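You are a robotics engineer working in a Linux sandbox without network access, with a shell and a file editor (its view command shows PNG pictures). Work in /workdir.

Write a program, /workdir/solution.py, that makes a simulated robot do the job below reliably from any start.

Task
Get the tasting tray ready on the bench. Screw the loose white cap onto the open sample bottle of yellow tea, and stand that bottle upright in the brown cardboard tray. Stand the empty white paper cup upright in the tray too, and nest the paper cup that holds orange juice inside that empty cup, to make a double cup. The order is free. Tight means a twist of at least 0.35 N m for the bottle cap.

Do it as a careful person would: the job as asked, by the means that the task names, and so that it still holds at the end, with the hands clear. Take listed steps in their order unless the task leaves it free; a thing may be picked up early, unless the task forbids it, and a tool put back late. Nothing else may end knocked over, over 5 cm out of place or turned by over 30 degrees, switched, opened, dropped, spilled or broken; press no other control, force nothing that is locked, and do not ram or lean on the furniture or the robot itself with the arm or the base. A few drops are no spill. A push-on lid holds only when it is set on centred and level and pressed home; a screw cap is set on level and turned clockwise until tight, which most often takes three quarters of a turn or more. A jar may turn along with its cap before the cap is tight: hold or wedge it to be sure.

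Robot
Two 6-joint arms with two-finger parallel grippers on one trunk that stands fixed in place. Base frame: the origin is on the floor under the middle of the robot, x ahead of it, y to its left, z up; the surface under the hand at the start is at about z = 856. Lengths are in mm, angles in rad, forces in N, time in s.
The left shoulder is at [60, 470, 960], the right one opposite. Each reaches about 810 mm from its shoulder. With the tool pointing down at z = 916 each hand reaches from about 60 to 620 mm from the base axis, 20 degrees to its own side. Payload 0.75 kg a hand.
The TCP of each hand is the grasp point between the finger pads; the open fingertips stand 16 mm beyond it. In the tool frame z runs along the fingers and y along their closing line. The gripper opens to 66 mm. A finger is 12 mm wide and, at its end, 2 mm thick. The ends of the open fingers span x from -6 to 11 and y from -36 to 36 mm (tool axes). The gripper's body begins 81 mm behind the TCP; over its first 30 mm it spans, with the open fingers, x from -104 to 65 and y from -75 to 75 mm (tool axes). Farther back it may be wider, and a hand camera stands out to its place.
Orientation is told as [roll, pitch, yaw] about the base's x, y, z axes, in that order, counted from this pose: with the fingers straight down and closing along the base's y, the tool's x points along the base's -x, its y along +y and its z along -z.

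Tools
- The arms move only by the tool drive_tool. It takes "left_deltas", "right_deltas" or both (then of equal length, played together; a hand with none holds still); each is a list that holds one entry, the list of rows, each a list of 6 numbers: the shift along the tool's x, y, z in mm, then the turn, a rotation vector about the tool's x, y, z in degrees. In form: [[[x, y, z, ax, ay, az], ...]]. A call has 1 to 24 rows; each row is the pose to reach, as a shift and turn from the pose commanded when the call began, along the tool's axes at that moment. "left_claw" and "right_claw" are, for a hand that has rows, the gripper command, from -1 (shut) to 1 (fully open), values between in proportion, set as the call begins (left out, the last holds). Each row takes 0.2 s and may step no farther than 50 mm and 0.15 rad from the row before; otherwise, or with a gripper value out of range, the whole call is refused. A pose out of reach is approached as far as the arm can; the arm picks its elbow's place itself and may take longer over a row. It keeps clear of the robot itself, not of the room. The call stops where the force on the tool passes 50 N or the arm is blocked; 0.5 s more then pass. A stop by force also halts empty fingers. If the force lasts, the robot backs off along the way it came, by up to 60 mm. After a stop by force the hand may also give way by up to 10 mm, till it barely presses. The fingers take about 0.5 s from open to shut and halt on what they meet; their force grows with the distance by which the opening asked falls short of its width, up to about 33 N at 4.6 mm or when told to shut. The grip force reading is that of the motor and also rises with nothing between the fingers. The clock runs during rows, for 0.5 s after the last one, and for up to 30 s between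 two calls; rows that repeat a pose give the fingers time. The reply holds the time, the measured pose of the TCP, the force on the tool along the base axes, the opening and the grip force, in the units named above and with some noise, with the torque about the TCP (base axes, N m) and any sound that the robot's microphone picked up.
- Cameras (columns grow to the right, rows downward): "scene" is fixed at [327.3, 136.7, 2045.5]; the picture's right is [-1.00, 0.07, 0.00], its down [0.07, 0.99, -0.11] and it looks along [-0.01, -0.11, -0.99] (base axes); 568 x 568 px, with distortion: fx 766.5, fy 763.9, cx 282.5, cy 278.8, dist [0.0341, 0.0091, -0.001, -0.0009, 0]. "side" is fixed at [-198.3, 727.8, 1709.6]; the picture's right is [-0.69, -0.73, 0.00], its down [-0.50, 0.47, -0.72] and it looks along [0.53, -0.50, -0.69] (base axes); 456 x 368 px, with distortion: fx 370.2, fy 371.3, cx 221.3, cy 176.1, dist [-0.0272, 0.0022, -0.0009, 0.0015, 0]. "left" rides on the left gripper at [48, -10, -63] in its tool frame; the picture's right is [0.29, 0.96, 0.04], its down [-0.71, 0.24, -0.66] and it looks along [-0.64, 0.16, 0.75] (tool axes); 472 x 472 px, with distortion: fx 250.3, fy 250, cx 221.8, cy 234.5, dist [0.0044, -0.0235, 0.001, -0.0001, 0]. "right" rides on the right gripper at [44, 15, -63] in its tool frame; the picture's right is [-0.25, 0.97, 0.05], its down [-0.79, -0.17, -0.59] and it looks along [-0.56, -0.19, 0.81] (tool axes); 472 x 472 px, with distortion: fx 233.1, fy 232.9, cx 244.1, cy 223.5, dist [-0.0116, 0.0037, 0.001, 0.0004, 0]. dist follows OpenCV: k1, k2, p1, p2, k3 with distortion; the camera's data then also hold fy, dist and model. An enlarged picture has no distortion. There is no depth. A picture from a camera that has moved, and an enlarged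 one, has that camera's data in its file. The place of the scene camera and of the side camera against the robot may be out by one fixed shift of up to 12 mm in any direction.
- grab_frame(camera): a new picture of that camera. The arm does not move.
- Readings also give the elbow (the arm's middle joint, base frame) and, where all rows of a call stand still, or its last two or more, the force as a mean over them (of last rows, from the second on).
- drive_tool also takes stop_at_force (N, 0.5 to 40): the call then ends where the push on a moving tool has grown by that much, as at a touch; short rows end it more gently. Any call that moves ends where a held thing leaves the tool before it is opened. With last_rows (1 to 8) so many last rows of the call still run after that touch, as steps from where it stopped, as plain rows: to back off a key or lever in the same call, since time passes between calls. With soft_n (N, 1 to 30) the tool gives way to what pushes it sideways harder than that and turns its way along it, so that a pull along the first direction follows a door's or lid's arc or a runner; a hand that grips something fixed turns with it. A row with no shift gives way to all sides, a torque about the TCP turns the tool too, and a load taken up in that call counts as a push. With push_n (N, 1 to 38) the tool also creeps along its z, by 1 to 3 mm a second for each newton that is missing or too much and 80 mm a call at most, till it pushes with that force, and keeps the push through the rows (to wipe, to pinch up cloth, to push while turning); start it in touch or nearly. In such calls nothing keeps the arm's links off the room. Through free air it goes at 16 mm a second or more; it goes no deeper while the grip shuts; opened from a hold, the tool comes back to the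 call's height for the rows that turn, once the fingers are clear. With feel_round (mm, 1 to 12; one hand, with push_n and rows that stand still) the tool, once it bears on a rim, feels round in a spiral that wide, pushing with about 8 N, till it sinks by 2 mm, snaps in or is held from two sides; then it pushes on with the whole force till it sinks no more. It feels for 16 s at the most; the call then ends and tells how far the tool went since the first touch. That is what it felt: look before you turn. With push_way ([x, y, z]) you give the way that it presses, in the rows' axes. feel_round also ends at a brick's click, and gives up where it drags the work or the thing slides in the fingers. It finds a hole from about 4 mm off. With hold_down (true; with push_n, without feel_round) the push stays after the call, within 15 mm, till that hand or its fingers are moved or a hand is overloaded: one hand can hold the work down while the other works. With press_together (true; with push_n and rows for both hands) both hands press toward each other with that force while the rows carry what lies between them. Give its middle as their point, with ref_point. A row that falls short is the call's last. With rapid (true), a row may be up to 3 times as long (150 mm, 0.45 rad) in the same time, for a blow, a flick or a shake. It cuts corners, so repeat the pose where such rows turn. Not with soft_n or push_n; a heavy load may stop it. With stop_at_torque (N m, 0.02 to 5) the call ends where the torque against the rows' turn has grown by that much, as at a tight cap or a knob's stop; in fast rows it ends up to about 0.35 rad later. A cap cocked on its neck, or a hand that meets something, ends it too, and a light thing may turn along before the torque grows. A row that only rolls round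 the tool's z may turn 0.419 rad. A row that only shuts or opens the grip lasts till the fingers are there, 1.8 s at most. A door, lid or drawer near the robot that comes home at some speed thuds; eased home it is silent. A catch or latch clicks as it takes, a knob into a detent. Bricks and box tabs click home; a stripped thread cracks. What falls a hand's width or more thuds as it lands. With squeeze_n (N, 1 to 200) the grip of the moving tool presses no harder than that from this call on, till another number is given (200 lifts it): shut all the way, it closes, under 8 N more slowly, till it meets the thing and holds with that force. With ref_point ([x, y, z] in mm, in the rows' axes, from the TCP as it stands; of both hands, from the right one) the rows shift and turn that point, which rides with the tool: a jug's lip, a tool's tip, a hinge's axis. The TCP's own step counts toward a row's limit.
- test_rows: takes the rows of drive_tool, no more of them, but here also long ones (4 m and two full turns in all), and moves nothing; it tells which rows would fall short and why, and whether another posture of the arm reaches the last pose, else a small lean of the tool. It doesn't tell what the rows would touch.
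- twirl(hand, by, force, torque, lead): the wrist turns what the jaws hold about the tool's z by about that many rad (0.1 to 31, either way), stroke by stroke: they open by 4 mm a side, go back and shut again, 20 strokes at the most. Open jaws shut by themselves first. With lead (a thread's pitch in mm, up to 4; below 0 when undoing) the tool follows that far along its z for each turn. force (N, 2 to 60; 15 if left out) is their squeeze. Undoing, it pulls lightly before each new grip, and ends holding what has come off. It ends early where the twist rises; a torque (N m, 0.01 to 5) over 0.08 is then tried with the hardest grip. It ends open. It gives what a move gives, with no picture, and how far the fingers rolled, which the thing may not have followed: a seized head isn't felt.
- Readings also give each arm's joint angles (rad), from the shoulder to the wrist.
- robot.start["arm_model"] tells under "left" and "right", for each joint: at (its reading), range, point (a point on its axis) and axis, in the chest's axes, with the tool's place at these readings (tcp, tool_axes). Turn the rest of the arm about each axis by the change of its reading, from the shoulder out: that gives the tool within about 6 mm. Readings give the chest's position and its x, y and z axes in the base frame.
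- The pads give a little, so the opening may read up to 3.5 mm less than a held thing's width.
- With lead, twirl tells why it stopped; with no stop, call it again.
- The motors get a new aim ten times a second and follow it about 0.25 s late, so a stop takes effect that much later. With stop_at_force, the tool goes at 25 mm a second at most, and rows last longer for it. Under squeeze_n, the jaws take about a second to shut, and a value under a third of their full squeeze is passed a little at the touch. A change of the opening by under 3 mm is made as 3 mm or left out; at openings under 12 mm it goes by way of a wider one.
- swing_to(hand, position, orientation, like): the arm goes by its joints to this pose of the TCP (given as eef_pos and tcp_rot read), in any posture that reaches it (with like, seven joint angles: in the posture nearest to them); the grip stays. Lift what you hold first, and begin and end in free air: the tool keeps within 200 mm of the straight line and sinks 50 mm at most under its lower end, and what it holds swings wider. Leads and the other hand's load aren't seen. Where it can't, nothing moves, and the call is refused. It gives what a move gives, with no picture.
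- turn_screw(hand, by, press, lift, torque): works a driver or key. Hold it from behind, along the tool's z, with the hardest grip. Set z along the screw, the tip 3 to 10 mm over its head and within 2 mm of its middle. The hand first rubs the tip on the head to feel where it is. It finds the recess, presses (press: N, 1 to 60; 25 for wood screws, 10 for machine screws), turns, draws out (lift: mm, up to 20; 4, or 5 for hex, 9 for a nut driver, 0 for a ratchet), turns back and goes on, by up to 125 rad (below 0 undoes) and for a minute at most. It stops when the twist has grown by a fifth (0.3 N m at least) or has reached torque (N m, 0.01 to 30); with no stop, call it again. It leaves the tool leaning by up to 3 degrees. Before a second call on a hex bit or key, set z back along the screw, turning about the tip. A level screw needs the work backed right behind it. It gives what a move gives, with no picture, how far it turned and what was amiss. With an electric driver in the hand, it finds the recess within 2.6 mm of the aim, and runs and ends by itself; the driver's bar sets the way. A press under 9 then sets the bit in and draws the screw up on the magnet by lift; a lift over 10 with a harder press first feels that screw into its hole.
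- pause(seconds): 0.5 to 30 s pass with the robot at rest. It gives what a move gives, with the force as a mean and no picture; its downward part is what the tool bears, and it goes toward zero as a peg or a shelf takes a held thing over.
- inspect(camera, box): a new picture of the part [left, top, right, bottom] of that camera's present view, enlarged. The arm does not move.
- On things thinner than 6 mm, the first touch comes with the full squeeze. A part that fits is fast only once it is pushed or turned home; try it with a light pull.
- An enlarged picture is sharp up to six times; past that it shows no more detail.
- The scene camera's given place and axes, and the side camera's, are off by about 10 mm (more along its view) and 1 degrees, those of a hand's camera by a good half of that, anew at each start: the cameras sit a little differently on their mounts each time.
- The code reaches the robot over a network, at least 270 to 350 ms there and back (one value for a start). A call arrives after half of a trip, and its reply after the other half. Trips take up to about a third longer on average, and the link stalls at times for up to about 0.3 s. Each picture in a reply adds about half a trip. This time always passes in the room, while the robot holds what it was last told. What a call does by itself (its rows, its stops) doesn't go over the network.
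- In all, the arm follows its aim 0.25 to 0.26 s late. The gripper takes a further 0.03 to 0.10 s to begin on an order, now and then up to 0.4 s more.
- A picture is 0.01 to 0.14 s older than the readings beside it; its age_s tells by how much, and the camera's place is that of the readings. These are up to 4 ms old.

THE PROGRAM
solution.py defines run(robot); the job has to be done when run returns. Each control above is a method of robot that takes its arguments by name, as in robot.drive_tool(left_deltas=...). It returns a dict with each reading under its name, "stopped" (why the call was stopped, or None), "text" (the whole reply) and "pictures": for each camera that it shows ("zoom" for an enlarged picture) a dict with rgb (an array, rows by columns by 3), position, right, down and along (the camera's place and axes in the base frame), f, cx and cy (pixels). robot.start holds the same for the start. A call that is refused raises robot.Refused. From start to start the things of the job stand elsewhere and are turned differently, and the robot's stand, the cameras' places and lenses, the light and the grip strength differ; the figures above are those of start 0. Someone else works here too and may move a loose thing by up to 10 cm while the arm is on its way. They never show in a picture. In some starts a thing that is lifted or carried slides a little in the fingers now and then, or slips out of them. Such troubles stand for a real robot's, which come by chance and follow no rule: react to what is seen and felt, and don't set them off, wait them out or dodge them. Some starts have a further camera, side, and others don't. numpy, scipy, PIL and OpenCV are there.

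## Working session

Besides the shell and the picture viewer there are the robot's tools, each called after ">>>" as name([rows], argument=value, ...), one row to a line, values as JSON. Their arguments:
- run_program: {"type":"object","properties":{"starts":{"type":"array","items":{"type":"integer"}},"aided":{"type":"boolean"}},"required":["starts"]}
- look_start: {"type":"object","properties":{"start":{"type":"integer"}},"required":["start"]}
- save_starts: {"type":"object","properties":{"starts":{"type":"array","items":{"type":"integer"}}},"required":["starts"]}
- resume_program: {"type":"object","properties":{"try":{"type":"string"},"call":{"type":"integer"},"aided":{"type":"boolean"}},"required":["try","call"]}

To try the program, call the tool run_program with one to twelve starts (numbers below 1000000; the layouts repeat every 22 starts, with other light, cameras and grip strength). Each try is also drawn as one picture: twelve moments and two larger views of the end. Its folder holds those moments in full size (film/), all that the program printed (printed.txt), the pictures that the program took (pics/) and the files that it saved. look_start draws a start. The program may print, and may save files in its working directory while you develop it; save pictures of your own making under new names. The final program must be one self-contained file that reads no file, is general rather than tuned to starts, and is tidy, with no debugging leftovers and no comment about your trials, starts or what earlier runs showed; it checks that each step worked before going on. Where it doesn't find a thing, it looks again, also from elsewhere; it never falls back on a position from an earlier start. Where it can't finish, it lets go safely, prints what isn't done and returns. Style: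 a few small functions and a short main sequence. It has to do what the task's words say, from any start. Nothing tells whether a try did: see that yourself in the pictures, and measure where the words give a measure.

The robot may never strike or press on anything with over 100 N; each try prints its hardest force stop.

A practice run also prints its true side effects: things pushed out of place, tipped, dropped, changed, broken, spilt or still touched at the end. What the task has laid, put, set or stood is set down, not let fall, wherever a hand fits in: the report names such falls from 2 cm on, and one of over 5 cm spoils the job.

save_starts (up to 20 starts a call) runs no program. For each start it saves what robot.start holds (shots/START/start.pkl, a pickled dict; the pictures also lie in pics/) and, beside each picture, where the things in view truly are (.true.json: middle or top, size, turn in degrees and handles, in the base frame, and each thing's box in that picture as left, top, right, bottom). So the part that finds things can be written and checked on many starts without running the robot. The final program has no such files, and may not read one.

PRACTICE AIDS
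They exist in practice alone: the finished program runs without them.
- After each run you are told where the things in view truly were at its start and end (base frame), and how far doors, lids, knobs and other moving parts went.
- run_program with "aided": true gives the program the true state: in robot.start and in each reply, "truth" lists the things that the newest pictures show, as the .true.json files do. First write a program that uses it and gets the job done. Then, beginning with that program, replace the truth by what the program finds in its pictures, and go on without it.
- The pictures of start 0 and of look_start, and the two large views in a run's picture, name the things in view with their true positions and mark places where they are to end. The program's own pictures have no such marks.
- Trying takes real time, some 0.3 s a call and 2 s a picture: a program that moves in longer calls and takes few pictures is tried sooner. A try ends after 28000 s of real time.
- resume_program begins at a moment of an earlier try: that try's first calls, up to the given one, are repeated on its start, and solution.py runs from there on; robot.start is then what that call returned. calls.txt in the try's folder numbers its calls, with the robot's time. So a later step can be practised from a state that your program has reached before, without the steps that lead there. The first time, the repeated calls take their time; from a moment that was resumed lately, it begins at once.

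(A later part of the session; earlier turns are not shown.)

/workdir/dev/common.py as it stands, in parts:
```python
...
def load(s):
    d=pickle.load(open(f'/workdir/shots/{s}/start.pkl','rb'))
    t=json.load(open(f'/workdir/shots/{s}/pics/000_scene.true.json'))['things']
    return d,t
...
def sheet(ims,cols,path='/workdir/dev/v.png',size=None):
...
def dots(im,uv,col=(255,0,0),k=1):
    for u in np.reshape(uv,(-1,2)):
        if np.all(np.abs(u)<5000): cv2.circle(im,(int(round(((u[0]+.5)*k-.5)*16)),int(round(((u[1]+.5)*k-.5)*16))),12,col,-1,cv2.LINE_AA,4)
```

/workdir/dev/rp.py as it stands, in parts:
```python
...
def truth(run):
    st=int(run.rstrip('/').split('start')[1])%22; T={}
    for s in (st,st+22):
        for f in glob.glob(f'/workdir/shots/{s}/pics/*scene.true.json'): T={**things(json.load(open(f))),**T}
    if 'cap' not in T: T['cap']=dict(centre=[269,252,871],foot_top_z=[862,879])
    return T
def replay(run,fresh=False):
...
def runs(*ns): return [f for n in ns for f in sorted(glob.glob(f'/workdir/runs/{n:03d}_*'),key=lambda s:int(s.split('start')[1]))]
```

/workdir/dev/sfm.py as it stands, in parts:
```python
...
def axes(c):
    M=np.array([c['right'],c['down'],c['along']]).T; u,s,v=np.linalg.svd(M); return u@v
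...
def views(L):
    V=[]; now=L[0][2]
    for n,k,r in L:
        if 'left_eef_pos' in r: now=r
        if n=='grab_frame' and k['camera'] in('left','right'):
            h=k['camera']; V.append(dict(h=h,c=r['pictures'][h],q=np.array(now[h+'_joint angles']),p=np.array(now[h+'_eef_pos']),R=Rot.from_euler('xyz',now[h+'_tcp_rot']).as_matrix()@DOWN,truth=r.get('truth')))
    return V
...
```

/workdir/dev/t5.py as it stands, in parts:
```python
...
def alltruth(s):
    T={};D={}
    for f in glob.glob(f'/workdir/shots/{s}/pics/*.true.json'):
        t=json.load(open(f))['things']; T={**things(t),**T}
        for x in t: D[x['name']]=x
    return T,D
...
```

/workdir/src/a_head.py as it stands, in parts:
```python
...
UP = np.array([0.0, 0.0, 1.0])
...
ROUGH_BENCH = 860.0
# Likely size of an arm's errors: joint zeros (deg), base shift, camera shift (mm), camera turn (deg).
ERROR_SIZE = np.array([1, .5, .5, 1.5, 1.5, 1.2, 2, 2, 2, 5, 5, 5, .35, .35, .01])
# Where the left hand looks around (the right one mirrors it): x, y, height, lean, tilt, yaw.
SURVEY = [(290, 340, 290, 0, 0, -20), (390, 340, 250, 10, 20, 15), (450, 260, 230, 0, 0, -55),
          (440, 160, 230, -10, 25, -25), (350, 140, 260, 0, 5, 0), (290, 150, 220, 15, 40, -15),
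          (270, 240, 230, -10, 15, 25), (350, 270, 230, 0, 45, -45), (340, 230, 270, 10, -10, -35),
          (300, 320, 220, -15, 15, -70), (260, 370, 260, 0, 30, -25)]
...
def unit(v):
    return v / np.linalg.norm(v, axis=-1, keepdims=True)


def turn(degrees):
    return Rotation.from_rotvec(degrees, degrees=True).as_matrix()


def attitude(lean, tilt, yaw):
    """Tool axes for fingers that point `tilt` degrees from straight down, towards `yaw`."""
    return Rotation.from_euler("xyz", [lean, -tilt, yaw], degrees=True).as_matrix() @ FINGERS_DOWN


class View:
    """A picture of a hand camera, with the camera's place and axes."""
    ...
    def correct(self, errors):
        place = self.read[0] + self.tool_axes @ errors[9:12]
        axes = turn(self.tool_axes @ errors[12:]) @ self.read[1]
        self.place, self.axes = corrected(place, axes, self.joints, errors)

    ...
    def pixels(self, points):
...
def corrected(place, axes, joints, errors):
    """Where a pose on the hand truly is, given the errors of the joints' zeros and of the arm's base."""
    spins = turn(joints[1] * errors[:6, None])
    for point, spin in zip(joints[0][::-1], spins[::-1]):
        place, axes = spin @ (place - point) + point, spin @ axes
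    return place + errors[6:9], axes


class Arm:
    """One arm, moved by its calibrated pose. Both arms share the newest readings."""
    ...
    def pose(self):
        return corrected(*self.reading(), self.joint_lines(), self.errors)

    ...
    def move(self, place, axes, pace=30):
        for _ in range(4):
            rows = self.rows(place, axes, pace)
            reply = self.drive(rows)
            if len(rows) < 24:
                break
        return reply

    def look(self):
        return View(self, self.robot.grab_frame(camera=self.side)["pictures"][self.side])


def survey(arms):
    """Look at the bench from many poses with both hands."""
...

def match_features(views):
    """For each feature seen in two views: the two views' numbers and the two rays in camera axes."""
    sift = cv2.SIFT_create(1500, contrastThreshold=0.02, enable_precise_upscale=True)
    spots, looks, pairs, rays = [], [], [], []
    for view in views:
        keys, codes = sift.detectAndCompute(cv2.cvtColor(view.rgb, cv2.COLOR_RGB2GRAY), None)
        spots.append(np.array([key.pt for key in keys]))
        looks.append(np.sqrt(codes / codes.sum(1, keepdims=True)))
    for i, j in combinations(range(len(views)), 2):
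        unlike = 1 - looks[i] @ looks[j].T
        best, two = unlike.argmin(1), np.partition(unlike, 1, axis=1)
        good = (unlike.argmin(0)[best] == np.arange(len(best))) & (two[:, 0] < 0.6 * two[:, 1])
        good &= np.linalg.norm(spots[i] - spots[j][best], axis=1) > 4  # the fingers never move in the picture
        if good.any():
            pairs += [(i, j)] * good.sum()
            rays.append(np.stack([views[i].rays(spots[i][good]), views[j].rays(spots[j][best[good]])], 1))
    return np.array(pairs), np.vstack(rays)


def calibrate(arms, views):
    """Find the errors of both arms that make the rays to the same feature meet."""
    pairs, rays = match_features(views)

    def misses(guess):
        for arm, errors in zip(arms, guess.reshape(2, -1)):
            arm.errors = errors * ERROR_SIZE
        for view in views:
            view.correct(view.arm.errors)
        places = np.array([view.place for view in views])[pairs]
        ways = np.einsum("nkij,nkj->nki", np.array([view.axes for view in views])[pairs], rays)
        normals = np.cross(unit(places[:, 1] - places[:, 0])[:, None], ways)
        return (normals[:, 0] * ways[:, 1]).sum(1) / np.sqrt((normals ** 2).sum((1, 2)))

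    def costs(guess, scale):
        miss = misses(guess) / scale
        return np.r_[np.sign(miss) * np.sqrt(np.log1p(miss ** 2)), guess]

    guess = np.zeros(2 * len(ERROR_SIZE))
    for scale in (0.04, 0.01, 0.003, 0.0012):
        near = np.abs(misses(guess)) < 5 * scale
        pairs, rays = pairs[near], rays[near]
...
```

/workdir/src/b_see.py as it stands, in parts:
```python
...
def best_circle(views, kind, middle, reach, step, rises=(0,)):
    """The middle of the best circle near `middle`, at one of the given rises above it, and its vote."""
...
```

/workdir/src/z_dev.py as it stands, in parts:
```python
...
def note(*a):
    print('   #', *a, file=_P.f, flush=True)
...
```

View /workdir/dev/v.png

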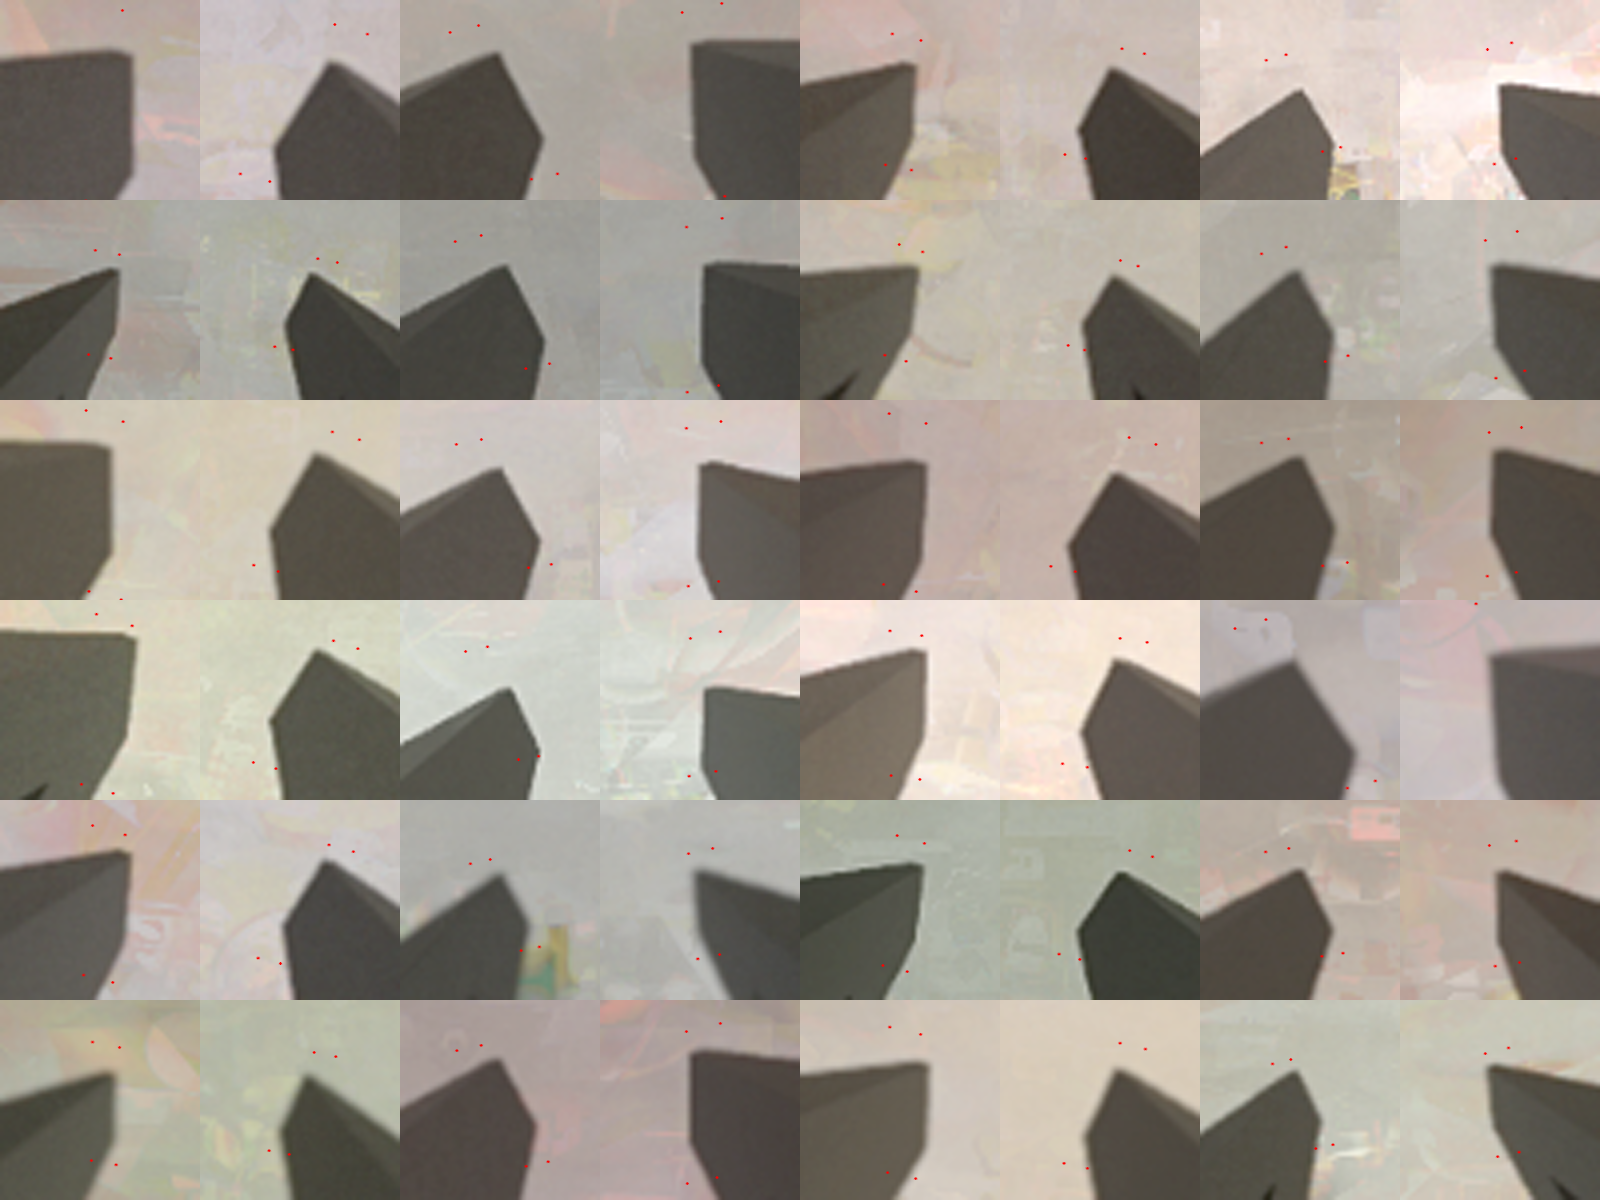

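```bash
cd /workdir && python - <<'E'
s=open('src/a_head.py').read()
i=s.index('def match_features')
s=s[:i]+'''def match_features(views):
    """For each feature seen in two views: the views' numbers, its number in the first, and both rays in camera axes."""
    sift = cv2.SIFT_create(1500, contrastThreshold=0.02, enable_precise_upscale=True)
    spots, looks, pairs, rays = [], [], [], []
    for view in views:
        keys, codes = sift.detectAndCompute(cv2.cvtColor(view.rgb, cv2.COLOR_RGB2GRAY), None)
        spots.append(np.array([key.pt for key in keys]))
        looks.append(np.sqrt(codes / codes.sum(1, keepdims=True)))
    for i, j in combinations(range(len(views)), 2):
        unlike = 1 - looks[i] @ looks[j].T
        best, two = unlike.argmin(1), np.partition(unlike, 1, axis=1)
        good = (unlike.argmin(0)[best] == np.arange(len(best))) & (two[:, 0] < 0.6 * two[:, 1])
        good &= np.linalg.norm(spots[i] - spots[j][best], axis=1) > 4  # the fingers never move in the picture
        if good.any():
            pairs += [(i, j, feature) for feature in np.flatnonzero(good)]
            rays.append(np.stack([views[i].rays(spots[i][good]), views[j].rays(spots[j][best[good]])], 1))
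    return np.array(pairs), np.vstack(rays)


def calibrate(arms, views):
    """Find the errors of both arms that make all rays to the same feature meet. Returns how many matches agree."""
    pairs, rays = match_features(views)

    def misses(guess, pooled):
        for arm, errors in zip(arms, guess.reshape(2, -1)):
            arm.errors = errors * ERROR_SIZE
        for view in views:
            view.correct(view.arm.errors)
        places = np.array([view.place for view in views])
        first, second = np.einsum("nkij,nkj->kni", np.array([view.axes for view in views])[pairs[:, :2]], rays)
        base = places[pairs[:, 0]] - places[pairs[:, 1]]
        apart, sweep = np.cross(second, first), np.cross(base, second)
        group = pairs[:, 2] * len(views) + pairs[:, 0] if pooled else np.arange(len(pairs))
        nearness = np.bincount(group, (apart * sweep).sum(1))[group] / np.bincount(group, (sweep ** 2).sum(1))[group]
        return unit(first + np.clip(nearness, 0, 0.01)[:, None] * base) - second

    def costs(guess, scale, pooled):
        miss = misses(guess, pooled) / scale
        size = (miss ** 2).sum(1, keepdims=True) + 1e-12
        return np.r_[(miss * np.sqrt(np.log1p(size) / size)).ravel(), guess]

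    guess = np.zeros(2 * len(ERROR_SIZE))
    for scale, pooled in ((0.05, False), (0.012, False), (0.003, False), (0.005, True), (0.002, True)):
        near = np.linalg.norm(misses(guess, pooled), axis=1) < 5 * scale
        pairs, rays = pairs[near], rays[near]
        guess = least_squares(costs, guess, args=(scale, pooled), max_nfev=8).x
    return np.sum(np.linalg.norm(misses(guess, True), axis=1) < 0.003)
'''
s=s.replace("[1, .5, .5, 1.5, 1.5, 1.2, 2, 2, 2, 5, 5, 5, .35, .35, .01]","[1, .4, .5, 2.5, 1.5, 2, 5, 5, 5, 6, 4, 6, .35, .35, .01]")
open('src/a_head.py','w').write(s)
E
cat > dev/t8.py <<'E'
import sys; sys.path.insert(0,'dev')
from rp import *
from t5 import alltruth
for f in runs(*map(int,sys.argv[2:])):
    L,arms,V=replay(f,int(sys.argv[1])); V=V[:2*len(SURVEY)]; T={**truth(f),**alltruth(int(f.split('start')[1]))[0]}; z=T['tray']['foot_top_z'][0]; E=[];P=[];S=[]
    for K,n,a in((CAP,'cap',0),(BOTTLE,'bottle',0),(CUP,'cup1',1),(CUP,'cup2',1)):
        t=np.r_[T[n]['centre'][:2],z+K.height]
        p,s=best_circle(V[a::2],K,t,16,1,np.arange(-12,13,2)); p,s=best_circle(V[a::2],K,p,3,.5,np.arange(-2,2.1,.5)); E.append(p-t);P.append(t);S.append(s)
    E=np.array(E);P=np.array(P); P-=P.mean(0); m=E.mean(0); E-=m; c=np.cross(UP,P); w=(c*E).sum()/(c*c).sum(); E-=w*c
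    print(f[-7:],m,'yaw %.1f'%np.degrees(w),*E,np.round(S,2).tolist(),arms[0].errors[6:9])
E
python dev/t8.py 0 6; python dev/t8.py 1 6
```

```text
_start0 [-3.8  0.9  0.6] yaw 0.5 [-0.5  1.3  3.4] [0.2 0.2 3.9] [ 0.3 -0.1 -4.1] [ 0.1 -1.5 -3.1] [0.9700000286102295, 0.8299999833106995, 0.7400000095367432, 0.75] [-0.1  0.3  5. ]
_start1 [ 2.5 -0.7  1.1] yaw -0.0 [ 0.3 -0.9 -1.1] [-0.4 -1.5 -0.1] [-0.4  0.7  0.4] [0.6 1.7 0.9] [0.9800000190734863, 0.8500000238418579, 0.6100000143051147, 0.5699999928474426] [ 0.1 -1.9 -0.8]
_start4 [4.3 0.8 0.8] yaw -0.2 [ 0.4 -0.2 -0.8] [-0.6 -0.3 -0.2] [ 0.1  0.8 -0.2] [ 0.1 -0.4  1.2] [0.9800000190734863, 0.8100000023841858, 0.7400000095367432, 0.75] [-0.3  1.4  0.6]
_start5 [-3.5  1.1  0.6] yaw -0.8 [ 1.2 -3.4 -7.1] [-0.5 -1.6 -6.6] [-1.3  2.4  6.9] [0.7 2.6 6.9] [0.9700000286102295, 0.8399999737739563, 0.6600000262260437, 0.7099999785423279] [-0.1 -3.3 -8.3]
_start6 [-1.2  2.4  3.1] yaw -0.0 [ 0.6 -1.5 -2.1] [-0.6 -1.2 -2.6] [-0.2  1.1  2.4] [0.3 1.6 2.4] [0.9700000286102295, 0.800000011920929, 0.7400000095367432, 0.7099999785423279] [-0.2 -1.4 -3.2]
_start9 [ 1.9  1.4 -1.1] yaw 0.2 [0.4 0.2 0.1] [-0.3 -0.8  0.1] [-0.   0.4 -0.4] [-0.1  0.2  0.1] [0.9800000190734863, 0.9100000262260437, 0.6899999976158142, 0.75] [-0.   0.6 -1.2]
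start10 [ 5.3  0.9 -0.8] yaw -0.1 [0.2 0.8 2.2] [-0.4 -0.5  0.8] [-0.4  0.1 -1.2] [ 0.7 -0.4 -1.8] [0.8999999761581421, 0.6800000071525574, 0.6299999952316284, 0.6499999761581421] [-0.2  3.9  5. ]
start11 [8.3 0.5 1.4] yaw 0.7 [-0.2 -0.3  0.1] [-0.1 -1.3  0.6] [-0.3  1.   0.1] [ 0.5  0.6 -0.9] [0.9599999785423279, 0.7599999904632568, 0.7200000286102295, 0.7400000095367432] [0.4 0.5 3.9]
start13 [ 5.4 -0.7  1.1] yaw 0.3 [-0.2  0.3 -1.1] [-0.1 -0.6  0.4] [-0.1 -0.2  0.9] [ 0.4  0.5 -0.1] [0.9800000190734863, 0.8199999928474426, 0.5899999737739563, 0.6200000047683716] [0.4 2.2 1.2]
start14 [ 1.3  3.4 -0.5] yaw 0.4 [-0.6  1.   2. ] [0.2 1.1 1. ] [ 0.5 -0.6 -1.5] [-0.1 -1.5 -1.5] [0.9599999785423279, 0.8399999737739563, 0.6399999856948853, 0.6299999952316284] [-0.3  2.   2.7]
start16 [-3.  -4.5  0. ] yaw -0.8 [-0.5 -0.6 -1. ] [ 0.6 -1.1 -1.5] [-0.7  1.   1.5] [0.7 0.7 1. ] [0.9700000286102295, 0.8100000023841858, 0.7200000286102295, 0.6899999976158142] [-0.1 -1.1 -1. ]
start19 [ 5.5 -5.1 -2.1] yaw 0.1 [-0.9  2.   2.6] [1.  0.7 2.1] [ 0.3 -0.9 -1.4] [-0.4 -1.8 -3.4] [0.9800000190734863, 0.7799999713897705, 0.6600000262260437, 0.6499999761581421] [0.4 2.4 3.9]
/workdir/runs/006_start0 matches 4769 7.6s
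_start0 [-3.7  1.9  0.5] yaw 0.5 [-0.2  2.8  2. ] [0.  1.7 2.5] [ 0.1 -1.6 -3. ] [ 0.  -3.  -1.5] [0.9700000286102295, 0.8500000238418579, 0.7400000095367432, 0.75] [-0.4  1.8  3.2]
/workdir/runs/006_start1 matches 2511 5.5s
_start1 [ 2.7 -1.2  0.9] yaw -0.0 [ 0.2  1.6 -0.9] [-0.   1.   0.1] [-0.6 -1.8  0.1] [ 0.4 -0.8  0.6] [0.9800000190734863, 0.8600000143051147, 0.6200000047683716, 0.5799999833106995] [ 0.4  0.5 -0.9]
/workdir/runs/006_start4 matches 2767 5.2s
_start4 [4.  1.4 0.6] yaw 0.0 [-0.1  0.5  0.4] [-0.2  0.3  0.9] [-0.1  0.1 -1.1] [ 0.4 -0.9 -0.1] [0.9700000286102295, 0.8299999833106995, 0.7400000095367432, 0.7599999904632568] [-1.7  2.3  1.9]
/workdir/runs/006_start5 matches 3069 6.5s
_start5 [-3.2  0.8  0.4] yaw -0.5 [ 0.7 -2.8 -5.9] [-0.3 -1.8 -5.4] [-0.7  2.2  5.6] [0.3 2.4 5.6] [0.9700000286102295, 0.8399999737739563, 0.6700000166893005, 0.7200000286102295] [-0.9 -3.2 -6.9]
/workdir/runs/006_start6 matches 3917 7.0s
_start6 [-1.2  2.8  3.4] yaw 0.2 [ 0.3  0.3 -1.9] [-0.1  0.6 -1.9] [-0.6 -0.5  2.1] [ 0.4 -0.4  1.6] [0.9700000286102295, 0.8100000023841858, 0.7400000095367432, 0.7099999785423279] [-1.1  0.4 -2.7]
/workdir/runs/006_start9 matches 3530 6.4s
_start9 [ 1.3  1.3 -1. ] yaw 0.2 [-0.4  1.8  0.5] [0.1 0.8 0. ] [ 0.5 -1.  -0.5] [-0.1 -1.6  0. ] [0.9800000190734863, 0.8999999761581421, 0.6899999976158142, 0.7599999904632568] [-0.3  2.6 -1. ]
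/workdir/runs/006_start10 matches 3517 7.1s
start10 [ 5.   0.9 -1.2] yaw 0.0 [-0.1  1.5  2.8] [-0.3 -0.2  1.2] [-0.6 -0.4 -1.8] [ 0.9 -0.9 -2.2] [0.9200000166893005, 0.699999988079071, 0.6200000047683716, 0.6399999856948853] [-0.8  4.6  5.9]
/workdir/runs/006_start11 matches 4484 7.1s
start11 [ 7.7 -0.7  1.4] yaw 0.6 [-0.7  0.4  2.1] [ 0.3 -1.5  2.1] [-0.5  0.8 -1.4] [ 0.9  0.3 -2.9] [0.9599999785423279, 0.7799999713897705, 0.7200000286102295, 0.7300000190734863] [1.6 1.3 5.8]
/workdir/runs/006_start13 matches 2949 5.4s
start13 [ 5.7 -2.2  1.2] yaw 0.3 [-0.1  0.2 -1.2] [-0.1 -0.5  0.8] [-0.1 -0.2  0.8] [ 0.3  0.4 -0.2] [0.9800000190734863, 0.8299999833106995, 0.5899999737739563, 0.6200000047683716] [1.9 2.4 1.6]
/workdir/runs/006_start14 matches 2615 5.6s
start14 [ 1.2  4.3 -0.5] yaw 0.6 [-0.8  2.4  1.5] [-0.   2.6  1. ] [ 0.5 -1.8 -1. ] [ 0.3 -3.2 -1.5] [0.9599999785423279, 0.8600000143051147, 0.6499999761581421, 0.6299999952316284] [-1.6  3.7  2.1]
/workdir/runs/006_start16 matches 2926 5.6s
start16 [-3.2 -4.6 -0.2] yaw -0.7 [-0.5  1.  -0.8] [ 0.6  0.5 -1.2] [-0.7 -0.3  1.2] [ 0.5 -1.2  0.8] [0.9700000286102295, 0.8299999833106995, 0.7200000286102295, 0.6899999976158142] [-0.4  0.6 -1.1]
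/workdir/runs/006_start19 matches 3316 6.3s
start19 [ 4.9 -5.9 -1.9] yaw 0.1 [-0.4  4.7  1.9] [1.6 3.5 1.9] [-0.5 -4.2 -1.1] [-0.7 -4.1 -2.6] [0.9800000190734863, 0.7799999713897705, 0.6600000262260437, 0.6499999761581421] [1.9 5.9 3.6]
```

```bash
cd /workdir && cat dev/fitmodel.py; cat > dev/t9.py <<'E'
import sys; sys.path.insert(0,'dev')
import rp
from rp import *
def corrected2(place, axes, joints, errors):
    spins = turn(joints[1] * errors[:6, None])
    for point, spin in zip(joints[0][::-1], spins[::-1]):
        place, axes = spin @ (place - point) + point, spin @ axes
    s=turn(errors[15:18]); c=np.array([400,0,900.])
    return s@(place-c)+c + errors[6:9], s@axes
def correct(self, errors):
        place = self.read[0] + self.tool_axes @ errors[9:12]
        axes = turn(self.tool_axes @ errors[12:15]) @ self.read[1]
        self.place, self.axes = corrected2(place, axes, self.joints, np.r_[errors,0,0,0])
View.correct=correct
for f in [runs(6)[i] for i in (0,3,6,11)]:
    L,arms,V=replay(f); M=match_features(V); rp.match_features=lambda v:M
    for b,r in((.01,.001),(5,.001),(5,1)):
        rp.ERROR_SIZE=np.array([1, .4, .5, 2.5, 1.5, 2, b,b,b, 6, 4, 6, .35, .35, .01,r,r,.001])
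        k=rp.calibrate(arms,V); print(f[-7:],k,'\n',arms[0].errors,'\n',arms[1].errors)
    rp.ERROR_SIZE=ERROR_SIZE
    print('cross',((M[0][:,0]+M[0][:,1])%2).sum(),len(M[0]))
E
python dev/t9.py
```

```text
import sys; sys.path.insert(0,'/workdir/dev')
from common import *
from scipy.optimize import least_squares
np.set_printoptions(suppress=True,precision=2,linewidth=200)
J=[0,1,3,4,5,6]
def fk(m,q):
    n=len(q); R=np.tile(np.eye(3),(n,1,1)); t=np.zeros((n,3)); A=[];P=[]
    for k,j in enumerate(J):
        a=np.array(m['axis'][j]); a/=np.linalg.norm(a); p=np.array(m['point'][j])
        A.append(R@a); P.append(R@p+t+[0,0,960])
        r=Rot.from_rotvec(a*(q[:,k]-m['at'][j])[:,None]).as_matrix()
        t=t+np.einsum('nij,nj->ni',R,p-r@p); R=R@r
    return R@np.array(m['tcp'])+t+[0,0,960], R@np.array(m['tool_axes']).T, np.stack(A,1), np.stack(P,1)
def torque(m,q):
    p,R,A,P=fk(m,q)
    ms=[(1,(P[:,1]+P[:,2])/2,0.9),(2,(P[:,2]+P[:,4])/2,0.8),(5,p-130*R[:,:,2]-10*R[:,:,0],0.7)]
    tau=np.zeros((len(q),6))
    for last,c,mass in ms:
        for k in range(last+1): tau[:,k]+=(np.cross(c-P[:,k],[0,0,-9.81*mass])*A[:,k]).sum(1)/1000
    return tau
if __name__=='__main__':
  for f in sys.argv[1:]:
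    V,X,S=pickle.load(open(f+'/sfm.pkl','rb')); D={}
    for h in('left','right'):
        v=[x for x in V if x['h']==h and x['n']>40]
        D[h]=dict(m=S['arm_model'][h],q=np.array([x['q'][J] for x in v]),**{k:np.array([x[k] for x in v]) for k in('p','R','Rt','Pt','Rn','Pn','n')})
    def res(x,show=False):
        G=Rot.from_rotvec(np.radians(x[:3])).as_matrix(); o=[x[:7]/100]
        for i,h in enumerate(D):
            d=D[h]; y=x[7+24*i:31+24*i]; tau=torque(d['m'],d['q'])
            dq=np.radians(y[:6]+y[6:12]*tau+y[12:18]*np.tanh(tau/0.05))
            p0,R0,_,_=fk(d['m'],d['q']); p1,R1,_,_=fk(d['m'],d['q']+dq)
            E=R1@R0.transpose(0,2,1); Rt=E@d['R']
            Pc=d['p']+p1-p0+np.einsum('nij,nj->ni',E,d['Pn']-d['p'])+Rt@y[18:21]
            Rc=Rot.from_rotvec(Rt@np.radians(y[21:24])).as_matrix()@E@d['Rn']
            ep=(d['Pt']-[350,0,1100])@G.T*(1+x[6]/100)+[350,0,1100]+x[3:6]-Pc
            er=np.degrees(Rot.from_matrix(G@d['Rt']@Rc.transpose(0,2,1)).as_rotvec())
            o+=[ep.ravel()/1.0,er.ravel()/0.1,y[:6]/2,y[6:12]/2,y[12:18]/1,y[18:21]/5,y[21:]/0.6]
            if show:
                print(h,'fk err',np.abs(p0-d['p']).max(),'off',y[:6],'k',y[6:12],'bl',y[12:18],'mount',y[18:],'\n    res',np.median(np.abs(ep),0),np.median(np.abs(er),0),'tcp err',(p1-p0).mean(0),(p1-p0).std(0))
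        return np.concatenate(o)
    r=least_squares(res,np.zeros(55)); r=least_squares(res,r.x,loss='soft_l1'); print(f,r.x[:7]); res(r.x,True)
_start0 4780 
 [ 0.7  0.1 -0.2 -2.7  1.6 -1.6 -0.   0.   0.  -2.9  4.4  7.4 -0.2  0.5  0.   0.   0.  -0. ] 
 [ 0.4 -0.1  0.2 -0.7  0.5 -0.4  0.  -0.  -0.  -7.7  1.1  1.8  0.2  0.1 -0.  -0.  -0.   0. ]
_start0 4768 
 [ 0.8  0.2 -0.1 -2.6  1.6 -1.5 -0.4  1.8  3.2 -2.9  4.4  7.9 -0.2  0.6  0.   0.   0.  -0. ] 
 [ 0.5 -0.2  0.1 -0.7  0.6 -0.4  0.4 -1.8 -3.2 -7.7  0.7  1.4  0.1  0.  -0.  -0.  -0.   0. ]
_start0 4792 
 [ 0.8  0.1 -0.  -2.6  1.6 -1.5 -0.5  1.2  3.  -2.5  4.4  8.2 -0.2  0.5  0.   0.1  0.1 -0. ] 
 [ 0.4 -0.3  0.2 -0.7  0.6 -0.4  0.5 -1.2 -3.  -7.6  0.6  1.6  0.1 -0.   0.  -0.1 -0.1  0. ]
cross 4895 13196
_start5 3083 
 [  1.1   0.2  -0.1  -2.1   0.   -0.9  -0.    0.   -0.   -1.3   2.1 -11.3   0.1   0.6   0.    0.    0.   -0. ] 
 [-0.1  0.2  0.1 -0.5  1.8  0.5  0.  -0.   0.   6.3 -0.  -1.5 -0.5  0.1 -0.  -0.  -0.   0. ]
_start5 3069 
 [  0.6  -0.1  -0.2  -2.2   0.1  -1.   -0.9  -3.2  -6.9  -0.5   2.2 -11.3   0.    0.4   0.    0.   -0.    0. ] 
 [ 0.   0.3  0.1 -0.4  1.7  0.6  0.9  3.2  6.9  5.9  0.1 -1.5 -0.5  0.2 -0.  -0.   0.  -0. ]
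_start5 3092 
 [  0.5  -0.1  -0.1  -2.1   0.1  -1.   -0.8  -4.   -7.3  -0.5   2.4 -11.2   0.1   0.4   0.    0.1  -0.1   0. ] 
 [ 0.   0.2  0.2 -0.4  1.7  0.6  0.8  4.   7.3  6.2  0.  -1.1 -0.5  0.1 -0.  -0.1  0.1 -0. ]
cross 3750 10034
start10 3431 
 [-0.5 -0.1  0.7  2.1 -2.9 -1.5 -0.   0.   0.  -3.7 -0.9 -0.6 -0.3 -0.3  0.  -0.  -0.  -0. ] 
 [-1.  -0.4  0.5  2.6 -1.2  2.   0.  -0.  -0.  -3.4  0.4 -3.4  0.2  0.7 -0.   0.   0.   0. ]
start10 3517 
 [-0.3 -0.1  0.8  2.2 -3.  -1.5 -0.8  4.6  5.9 -2.9 -0.9  1.8 -0.3 -0.3  0.  -0.  -0.  -0. ] 
 [-0.8 -0.5  0.2  2.6 -1.   2.   0.8 -4.6 -5.9 -4.4  0.  -6.5  0.2  0.7  0.   0.   0.   0. ]
start10 3600 
 [-0.4  0.4  0.7  2.3 -3.  -1.4 -0.3  4.5  5.8 -4.4 -0.8 -0.6 -0.2 -0.   0.  -0.1 -0.6 -0. ] 
 [-0.7 -0.7  0.2  2.4 -1.   1.8  0.3 -4.5 -5.8 -2.6  0.1 -5.1  0.3  0.5  0.   0.1  0.6  0. ]
cross 4633 11341
start19 3319 
 [-0.5  0.1  0.2  2.4 -2.4  3.1  0.   0.   0.  -1.   3.5 -5.4  0.4  0.5 -0.   0.  -0.  -0. ] 
 [  1.2   0.6  -0.6  -4.4  -0.9   3.4  -0.   -0.   -0.    9.2   0.6 -14.7   0.    0.5   0.   -0.    0.    0. ]
start19 3316 
 [ 0.   0.2  0.2  2.5 -2.5  3.1  1.9  5.9  3.6 -1.2  3.5 -5.2  0.5  0.6 -0.   0.  -0.  -0. ] 
 [  1.2   0.5  -0.7  -4.5  -0.9   3.4  -1.9  -5.9  -3.6   9.4   0.5 -15.    0.    0.4   0.   -0.    0.    0. ]
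start19 3333 
 [-0.   0.1  0.2  2.5 -2.5  3.1  1.8  5.   4.3 -1.1  3.6 -5.1  0.5  0.5 -0.   0.2  0.  -0. ] 
 [  1.1   0.4  -0.6  -4.5  -0.9   3.4  -1.8  -5.   -4.3   9.5   0.4 -14.8   0.    0.4   0.   -0.1  -0.    0. ]
cross 3532 9752
```

```bash
cd /workdir && sed -i 's/2.5, 1.5, 2, 5, 5, 5, 6, 4, 6/2.5, 1.5, 2, .01, .01, .01, 6, 4, 6/' src/a_head.py && sed -i 's/np.round(S,2).tolist()/np.int32(np.array(S)*100)/' dev/t8.py && python dev/t8.py 1 6 | grep -v matches
```

```text
_start0 [-3.6  2.3  0.9] yaw 0.3 [-0.1  1.3  0.1] [-0.1  0.6  0.6] [-0.3 -0.3 -0.4] [ 0.4 -1.6 -0.4] [96 83 73 74] [-0.  0.  0.]
_start1 [ 2.8 -1.   1.1] yaw 0.1 [ 0.4  1.5 -0.1] [-0.4  0.6  0.9] [-0.5 -1.4 -0.6] [ 0.5 -0.6 -0.1] [97 86 61 58] [ 0. -0. -0.]
_start4 [4.5 0.8 0.9] yaw -0.3 [ 0.5 -1.2 -0.9] [-0.6 -1.2  0.1] [ 0.1  1.7 -0.4] [0.1 0.7 1.1] [97 83 74 76] [-0.  0.  0.]
_start5 [-3.7 -1.7 -0.1] yaw -0.3 [-0.4 -0.1 -0.4] [ 0.2  0.1 -0.4] [ 0.5  0.2 -0.4] [-0.4 -0.2  1.1] [96 82 67 71] [-0.  0. -0.]
_start6 [-1.3  1.3  3.2] yaw 0.2 [ 0.2  0.2 -0.2] [-0.2  0.2 -0.8] [-0.3 -0.1  0.2] [ 0.2 -0.3  0.8] [96 80 73 70] [-0.  0. -0.]
_start9 [ 1.9  0.9 -1.1] yaw 0.2 [ 0.  -0.3  0.6] [-0.  -1.3  0.6] [ 0.3  0.8 -0.9] [-0.3  0.7 -0.4] [97 90 69 75] [-0.  0. -0.]
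start10 [ 5.4  0.9 -1.2] yaw -0.4 [ 0.4 -2.8 -0.2] [-0.1 -2.4 -0.8] [-0.6  2.7  0.2] [0.4 2.5 0.8] [94 70 63 66] [-0.  0.  0.]
start11 [8.3 1.4 2.1] yaw 0.5 [ 0.3 -1.3 -2.1] [-0.5 -1.4 -1.1] [-0.7  1.7  2.4] [0.8 1.  0.9] [93 73 71 73] [ 0. -0.  0.]
start13 [ 6.  -0.3  0.8] yaw 0.4 [-0.2 -1.6 -1.8] [-0.6 -2.   0.2] [0.1 1.4 1.2] [0.7 2.1 0.2] [97 82 60 62] [0. 0. 0.]
start14 [ 1.7  3.5 -0.1] yaw 0.4 [-0.1 -0.7 -0.4] [0.1 0.5 0.1] [0.3 0.7 0.1] [-0.3 -0.5  0.1] [96 86 64 63] [-0.  0.  0.]
start16 [-3.  -5.1 -0.5] yaw -0.7 [-0.3  0.5 -0.5] [ 0.3 -0.  -0.5] [-0.4  0.2  0.5] [ 0.3 -0.7  0.5] [96 81 72 69] [-0.  0. -0.]
start19 [ 6.4 -3.7 -1.8] yaw -0.1 [-0.2  0.6 -0.2] [ 0.3  0.1 -0.8] [-0.1 -0.3  1.2] [ 0.1 -0.4 -0.2] [97 76 65 65] [0. 0. 0.]
```

```bash
cd /workdir && python - <<'E'
s=open('src/a_head.py').read()
s=s.replace("joint zeros (deg), base shift, camera shift (mm)","joint zeros (deg), camera shift (mm)").replace("2, .01, .01, .01, 6","2, 6")
s=s.replace("errors[9:12]","errors[6:9]").replace("errors[12:]","errors[9:]").replace("return place + errors[6:9], axes","return place, axes").replace("the errors of the joints' zeros and of the arm's base","the errors of the joints' zeros")
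open('src/a_head.py','w').write(s)
import glob,numpy as np
for f in glob.glob('runs/006*/err.npy'): e=np.load(f); np.save(f,np.delete(e,[6,7,8],1))
E
cat > dev/e5.py <<'E'
def settle(arm, place, axes, tol=1.0, pace=25):
    for k in range(6):
        arm.move(place, axes, pace)
        here, now = arm.pose()
        note('err', here - place, Rotation.from_matrix(now @ axes.T).as_rotvec(degrees=True))
        if np.abs(here - place).max() < tol: break
def run(robot):
    readings = dict(robot.start)
    left, right = arms = [Arm(robot, s, readings) for s in ("left", "right")]
    views = survey(arms); calibrate(arms, views); np.save('err.npy', [a.errors for a in arms])
    settle(right, np.array([270, -60, 1100.]), attitude(0, 50, 65), 5)
    for yaw in range(-25, 140, 22):
        settle(left, np.array([350, 150, 1060.]), attitude(0, 0, -yaw), 5)
        right.look()
E
cat src/a_head.py src/b_see.py dev/e5.py src/z_dev.py > solution.py
```

```text
(no output)
```

>>> run_program(starts=[0])

```text
start 0: the program ran to its end; ended at 74 s after 50 calls; force stops 0; side effects: none; picture: runs/007_start0/film.png
truly, at the start (base frame, mm): tea sample bottle middle [491.0, 264.0, 929.0], turned -98.0 degrees; delivery tray top [467.0, 33.0, 861.0], turned -15.0 degrees; paper tasting cup middle [326.0, -186.0, 889.0], turned 69.0 degrees; paper tasting cup middle [495.0, -265.0, 889.0], turned 23.0 degrees; bottle cap middle [624.0, 652.0, 1049.0], turned -101.0 degrees; cardboard delivery tray middle [467.0, 33.0, 886.0], turned -15.0 degrees; bottle cap middle [647.0, 751.0, 1054.0], turned -76.0 degrees; orange juice bottle middle [624.0, 652.0, 955.0], turned -101.0 degrees; peach tea bottle middle [647.0, 751.0, 957.0], turned -76.0 degrees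; bottle cap middle [662.0, 551.0, 1054.0], turned -91.0 degrees; delivery card middle [580.0, -132.0, 856.0], turned -71.0 degrees; bottle cap middle [382.0, 214.0, 864.0], turned -98.0 degrees; oolong tea bottle middle [662.0, 551.0, 957.0], turned -91.0 degrees; tag drawer middle [394.0, 540.0, 730.0], slid to 0.0 (shut 0.0, open 330.0); spares drawer middle [376.0, -246.0, 730.0], slid to 0.0 (shut 0.0, open 330.0)
truly, at the end (base frame, mm): tea sample bottle middle [491.0, 264.0, 929.0], turned -98.0 degrees; delivery tray top [467.0, 33.0, 861.0], turned -15.0 degrees; paper tasting cup middle [326.0, -186.0, 889.0], turned 69.0 degrees; paper tasting cup middle [495.0, -265.0, 889.0], turned 23.0 degrees; bottle cap middle [382.0, 214.0, 864.0], turned -98.0 degrees; cardboard delivery tray middle [467.0, 33.0, 886.0], turned -15.0 degrees; stationery drawer middle [385.0, 147.0, 730.0], slid to 0.0 (shut 0.0, open 330.0); delivery card middle [580.0, -132.0, 856.0], turned -71.0 degrees; spares drawer middle [376.0, -246.0, 730.0], slid to 0.0 (shut 0.0, open 330.0)
truly, parts that move: tag drawer slides from 0 (shut) to 330 (open) mm: 0 at the start, 0 to 0 on the way, 0 at the end; spares drawer slides from 0 (shut) to 330 (open) mm: 0 at the start, 0 to 0 on the way, 0 at the end; stationery drawer slides from 0 (shut) to 330 (open) mm: 0 at the start, 0 to 0 on the way, 0 at the end; print button slides from 0 (shut) to 3 (open) mm: -0 at the start, -0 to -0 on the way, -0 at the end; kitchen scale tare button slides from 0 (shut) to 2 (open) mm: -0 at the start, -0 to -0 on the way, -0 at the end; sticker roll lid turns from 0 (shut) to 105 (open) degrees: -0 at the start, -0 to -0 on the way, -0 at the end; power button slides from 0 (shut) to 3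 (open) mm: -0 at the start, -0 to -0 on the way, -0 at the end
```

```bash
cd /workdir && grep -v grab runs/007_start0/trace.txt | tail -32 | cut -c1-220; cat > dev/t10.py <<'E'
import sys; sys.path.insert(0,'dev')
from rp import *
L,arms,V=replay(runs(7)[0]); V=V[22:]
g=np.stack(np.meshgrid(np.arange(-120,90,2),np.arange(-100,101,2),np.arange(-230,30,2),indexing='ij'),-1); keep=np.ones(g.shape[:3],bool); ims=[]
for v in V:
    arms[0].readings.update(v.rd); p,R=arms[0].pose(); im=np.uint8(255*(v.rgb/255)**.5); dots(im,v.pixels(p+np.array([[0,0,0],[48,-10,-63],[-104,0,-111],[0,75,-81],[0,-75,-81]])@R.T)); ims.append(im[::-1,::-1])
sheet(ims,4,size=472)
E
python dev/t10.py
```

```text
1 3.7 drive_tool left_deltas=15x[  28.3 -391.7  -43.9   -1.7   -1.2   20. ] right_deltas=15x[ -11.  -260.   -39.1   -0.7   -0.5  -20. ] -> [288.2, 339.5, 1148.0] F[-7.9, 6.0, -11.0] Tz-0.05 w66.0 g0.0
4 7.5 drive_tool left_deltas=9x[-95.6  34.7  38.4 -14.8 -16.1 -36.4] right_deltas=9x[-90.9 -33.7  36.8  16.3 -16.8  36.2] -> [388.6, 340.3, 1109.1] F[-10.9, 8.1, -6.4] Tz0.11 w66.0 g0.1
7 12.4 drive_tool left_deltas=15x[-30.1 -97.4  13.9  20.7  10.8  70.7] right_deltas=15x[-31.4 102.8  19.9 -20.7  11.7 -70.7] -> [452.1, 258.5, 1090.4] F[-17.7, 9.6, -12.1] Tz0.04 w66.0 g0.1
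10 16.2 drive_tool left_deltas=9x[-73.8 -66.4  -0.2   3.5 -26.9 -27.4] right_deltas=9x[-74.   67.   -0.4  -3.4 -26.9  27. ] -> [444.5, 158.7, 1077.1] F[16.5, -11.6, 6.2] Tz-0.1 w66.0 g0.0
13 19.8 drive_tool left_deltas=8x[ 54.1 -68.  -59.7 -15.5  16.  -26. ] right_deltas=8x[ 53.7  66.8 -60.1  15.5  16.4  26.2] -> [346.2, 143.4, 1131.2] F[-10.9, 15.0, -13.2] Tz-0.09 w66.0 g0.0
16 23.4 drive_tool left_deltas=8x[ 61.9   7.6  44.   -9.7 -34.4   9.9] right_deltas=8x[ 60.6  -7.4  45.1   9.6 -35.2  -9.7] -> [289.2, 146.3, 1071.6] F[4.3, -16.2, 4.7] Tz0.32 w66.0 g0.1
19 27.1 drive_tool left_deltas=9x[ 22.3  93.6 -15.2   7.1  25.1 -34.8] right_deltas=9x[ 24.  -93.3 -17.4  -6.5  25.2  35. ] -> [270.8, 240.1, 1092.8] F[3.0, -7.2, 1.6] Tz-0.04 w66.0 g0.1
22 32.0 drive_tool left_deltas=14x[-81.   -1.   24.8  25.4 -20.4  62.6] right_deltas=14x[-81.5   1.9  25.7 -25.6 -20.1 -63.1] -> [349.5, 272.2, 1092.3] F[4.3, -4.1, 6.6] Tz-0.11 w66.0 g0.1
25 36.4 drive_tool left_deltas=12x[-42.9 -36.8 -10.1 -12.6  55.8  -4.9] right_deltas=12x[-43.1  36.7  -9.4  12.6  55.8   4.8] -> [339.8, 231.3, 1131.3] F[-7.6, 8.6, -6.8] Tz-0.05 w66.0 g0.0
28 40.7 drive_tool left_deltas=11x[ 73.5  38.3  72.2  25.4 -22.4  36.8] right_deltas=11x[ 73.1 -38.1  71.5 -25.4 -22.8 -36.6] -> [302.5, 319.0, 1076.0] F[11.5, -4.2, 6.6] Tz-0.11 w66.0 g0.1
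31 44.8 drive_tool left_deltas=11x[ 49.6 -37.3 -49.9 -31.9 -20.6 -39.7] right_deltas=11x[ 49.8  37.4 -49.4  31.7 -20.4  39.7] -> [258.0, 370.4, 1122.4] F[7.6, -0.3, 10.3] Tz-0.06 w66.0 g0.1
34 53.9 drive_tool right_deltas=13x[-113.6  276.4   91.7  -25.9  -19.4  -30. ] -> [270.2, -63.4, 1097.6] F[-6.0, -11.4, -5.1] Tz0.03 w66.0 g0.1
   # err [-2.6 -4.3 -4.4] [-0.8 -1.2  0. ]
35 57.0 drive_tool left_deltas=11x[-123.6 -167.   145.1  -10.4   28.5  -50.9] -> [350.6, 145.3, 1061.0] F[-11.1, 13.1, -9.8] Tz0.01 w66.0 g0.0
   # err [-0.3  1.3  0.4] [-0.1 -1.3 -1.1]
37 59.2 drive_tool left_deltas=4x[ 0.3 -1.3  0.5 -0.4  1.2 20.9] -> [349.2, 142.6, 1060.7] F[-12.3, 12.2, -8.7] Tz0.06 w66.0 g0.1
   # err [-1.7 -1.3  0.1] [-0.1  0.   0.4]
39 61.7 drive_tool left_deltas=5x[-1.8  1.2 -0.  -0.1 -0.  22.4] -> [350.7, 142.6, 1061.4] F[-4.9, 4.5, -1.7] Tz0.03 w66.0 g0.0
   # err [-0.3 -1.4  0.8] [-0.   0.2 -0. ]
41 63.9 drive_tool left_deltas=4x[ 0.1  1.4  0.7 -0.1 -0.2 22. ] -> [352.4, 143.2, 1060.3] F[0.6, -1.5, 2.6] Tz0.02 w66.0 g0.0
   # err [ 1.4 -0.8 -0.3] [-0.1 -0.2  0.1]
43 66.3 drive_tool left_deltas=5x[ 1.6 -0.3 -0.3  0.1  0.2 22.1] -> [352.2, 143.8, 1059.5] F[-0.4, -0.9, 1.7] Tz0.12 w66.0 g0.0
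   # err [ 1.2 -0.2 -1.1] [ 0.1  0.  -0.2]
45 68.5 drive_tool left_deltas=4x[ 0.7 -1.  -1.1  0.  -0.1 21.8] -> [351.2, 144.0, 1058.2] F[4.0, -5.5, 2.9] Tz0.03 w66.0 g0.0
   # err [ 0.2  0.  -2.4] [0.3 0.3 0.2]
47 71.0 drive_tool left_deltas=5x[-0.1 -0.3 -2.4 -0.4 -0.2 22.2] -> [351.3, 144.2, 1058.1] F[4.7, -2.9, 1.1] Tz0.04 w66.0 g0.0
   # err [ 0.3  0.2 -2.5] [0.2 0.3 0.1]
49 73.4 drive_tool left_deltas=5x[-0.4 -0.3 -2.4 -0.4 -0.  22.1] -> [351.9, 143.9, 1056.8] F[6.3, -7.2, 0.9] Tz0.03 w66.0 g0.1
   # err [ 0.9 -0.1 -3.8] [ 0.2  0.1 -0.1]
```

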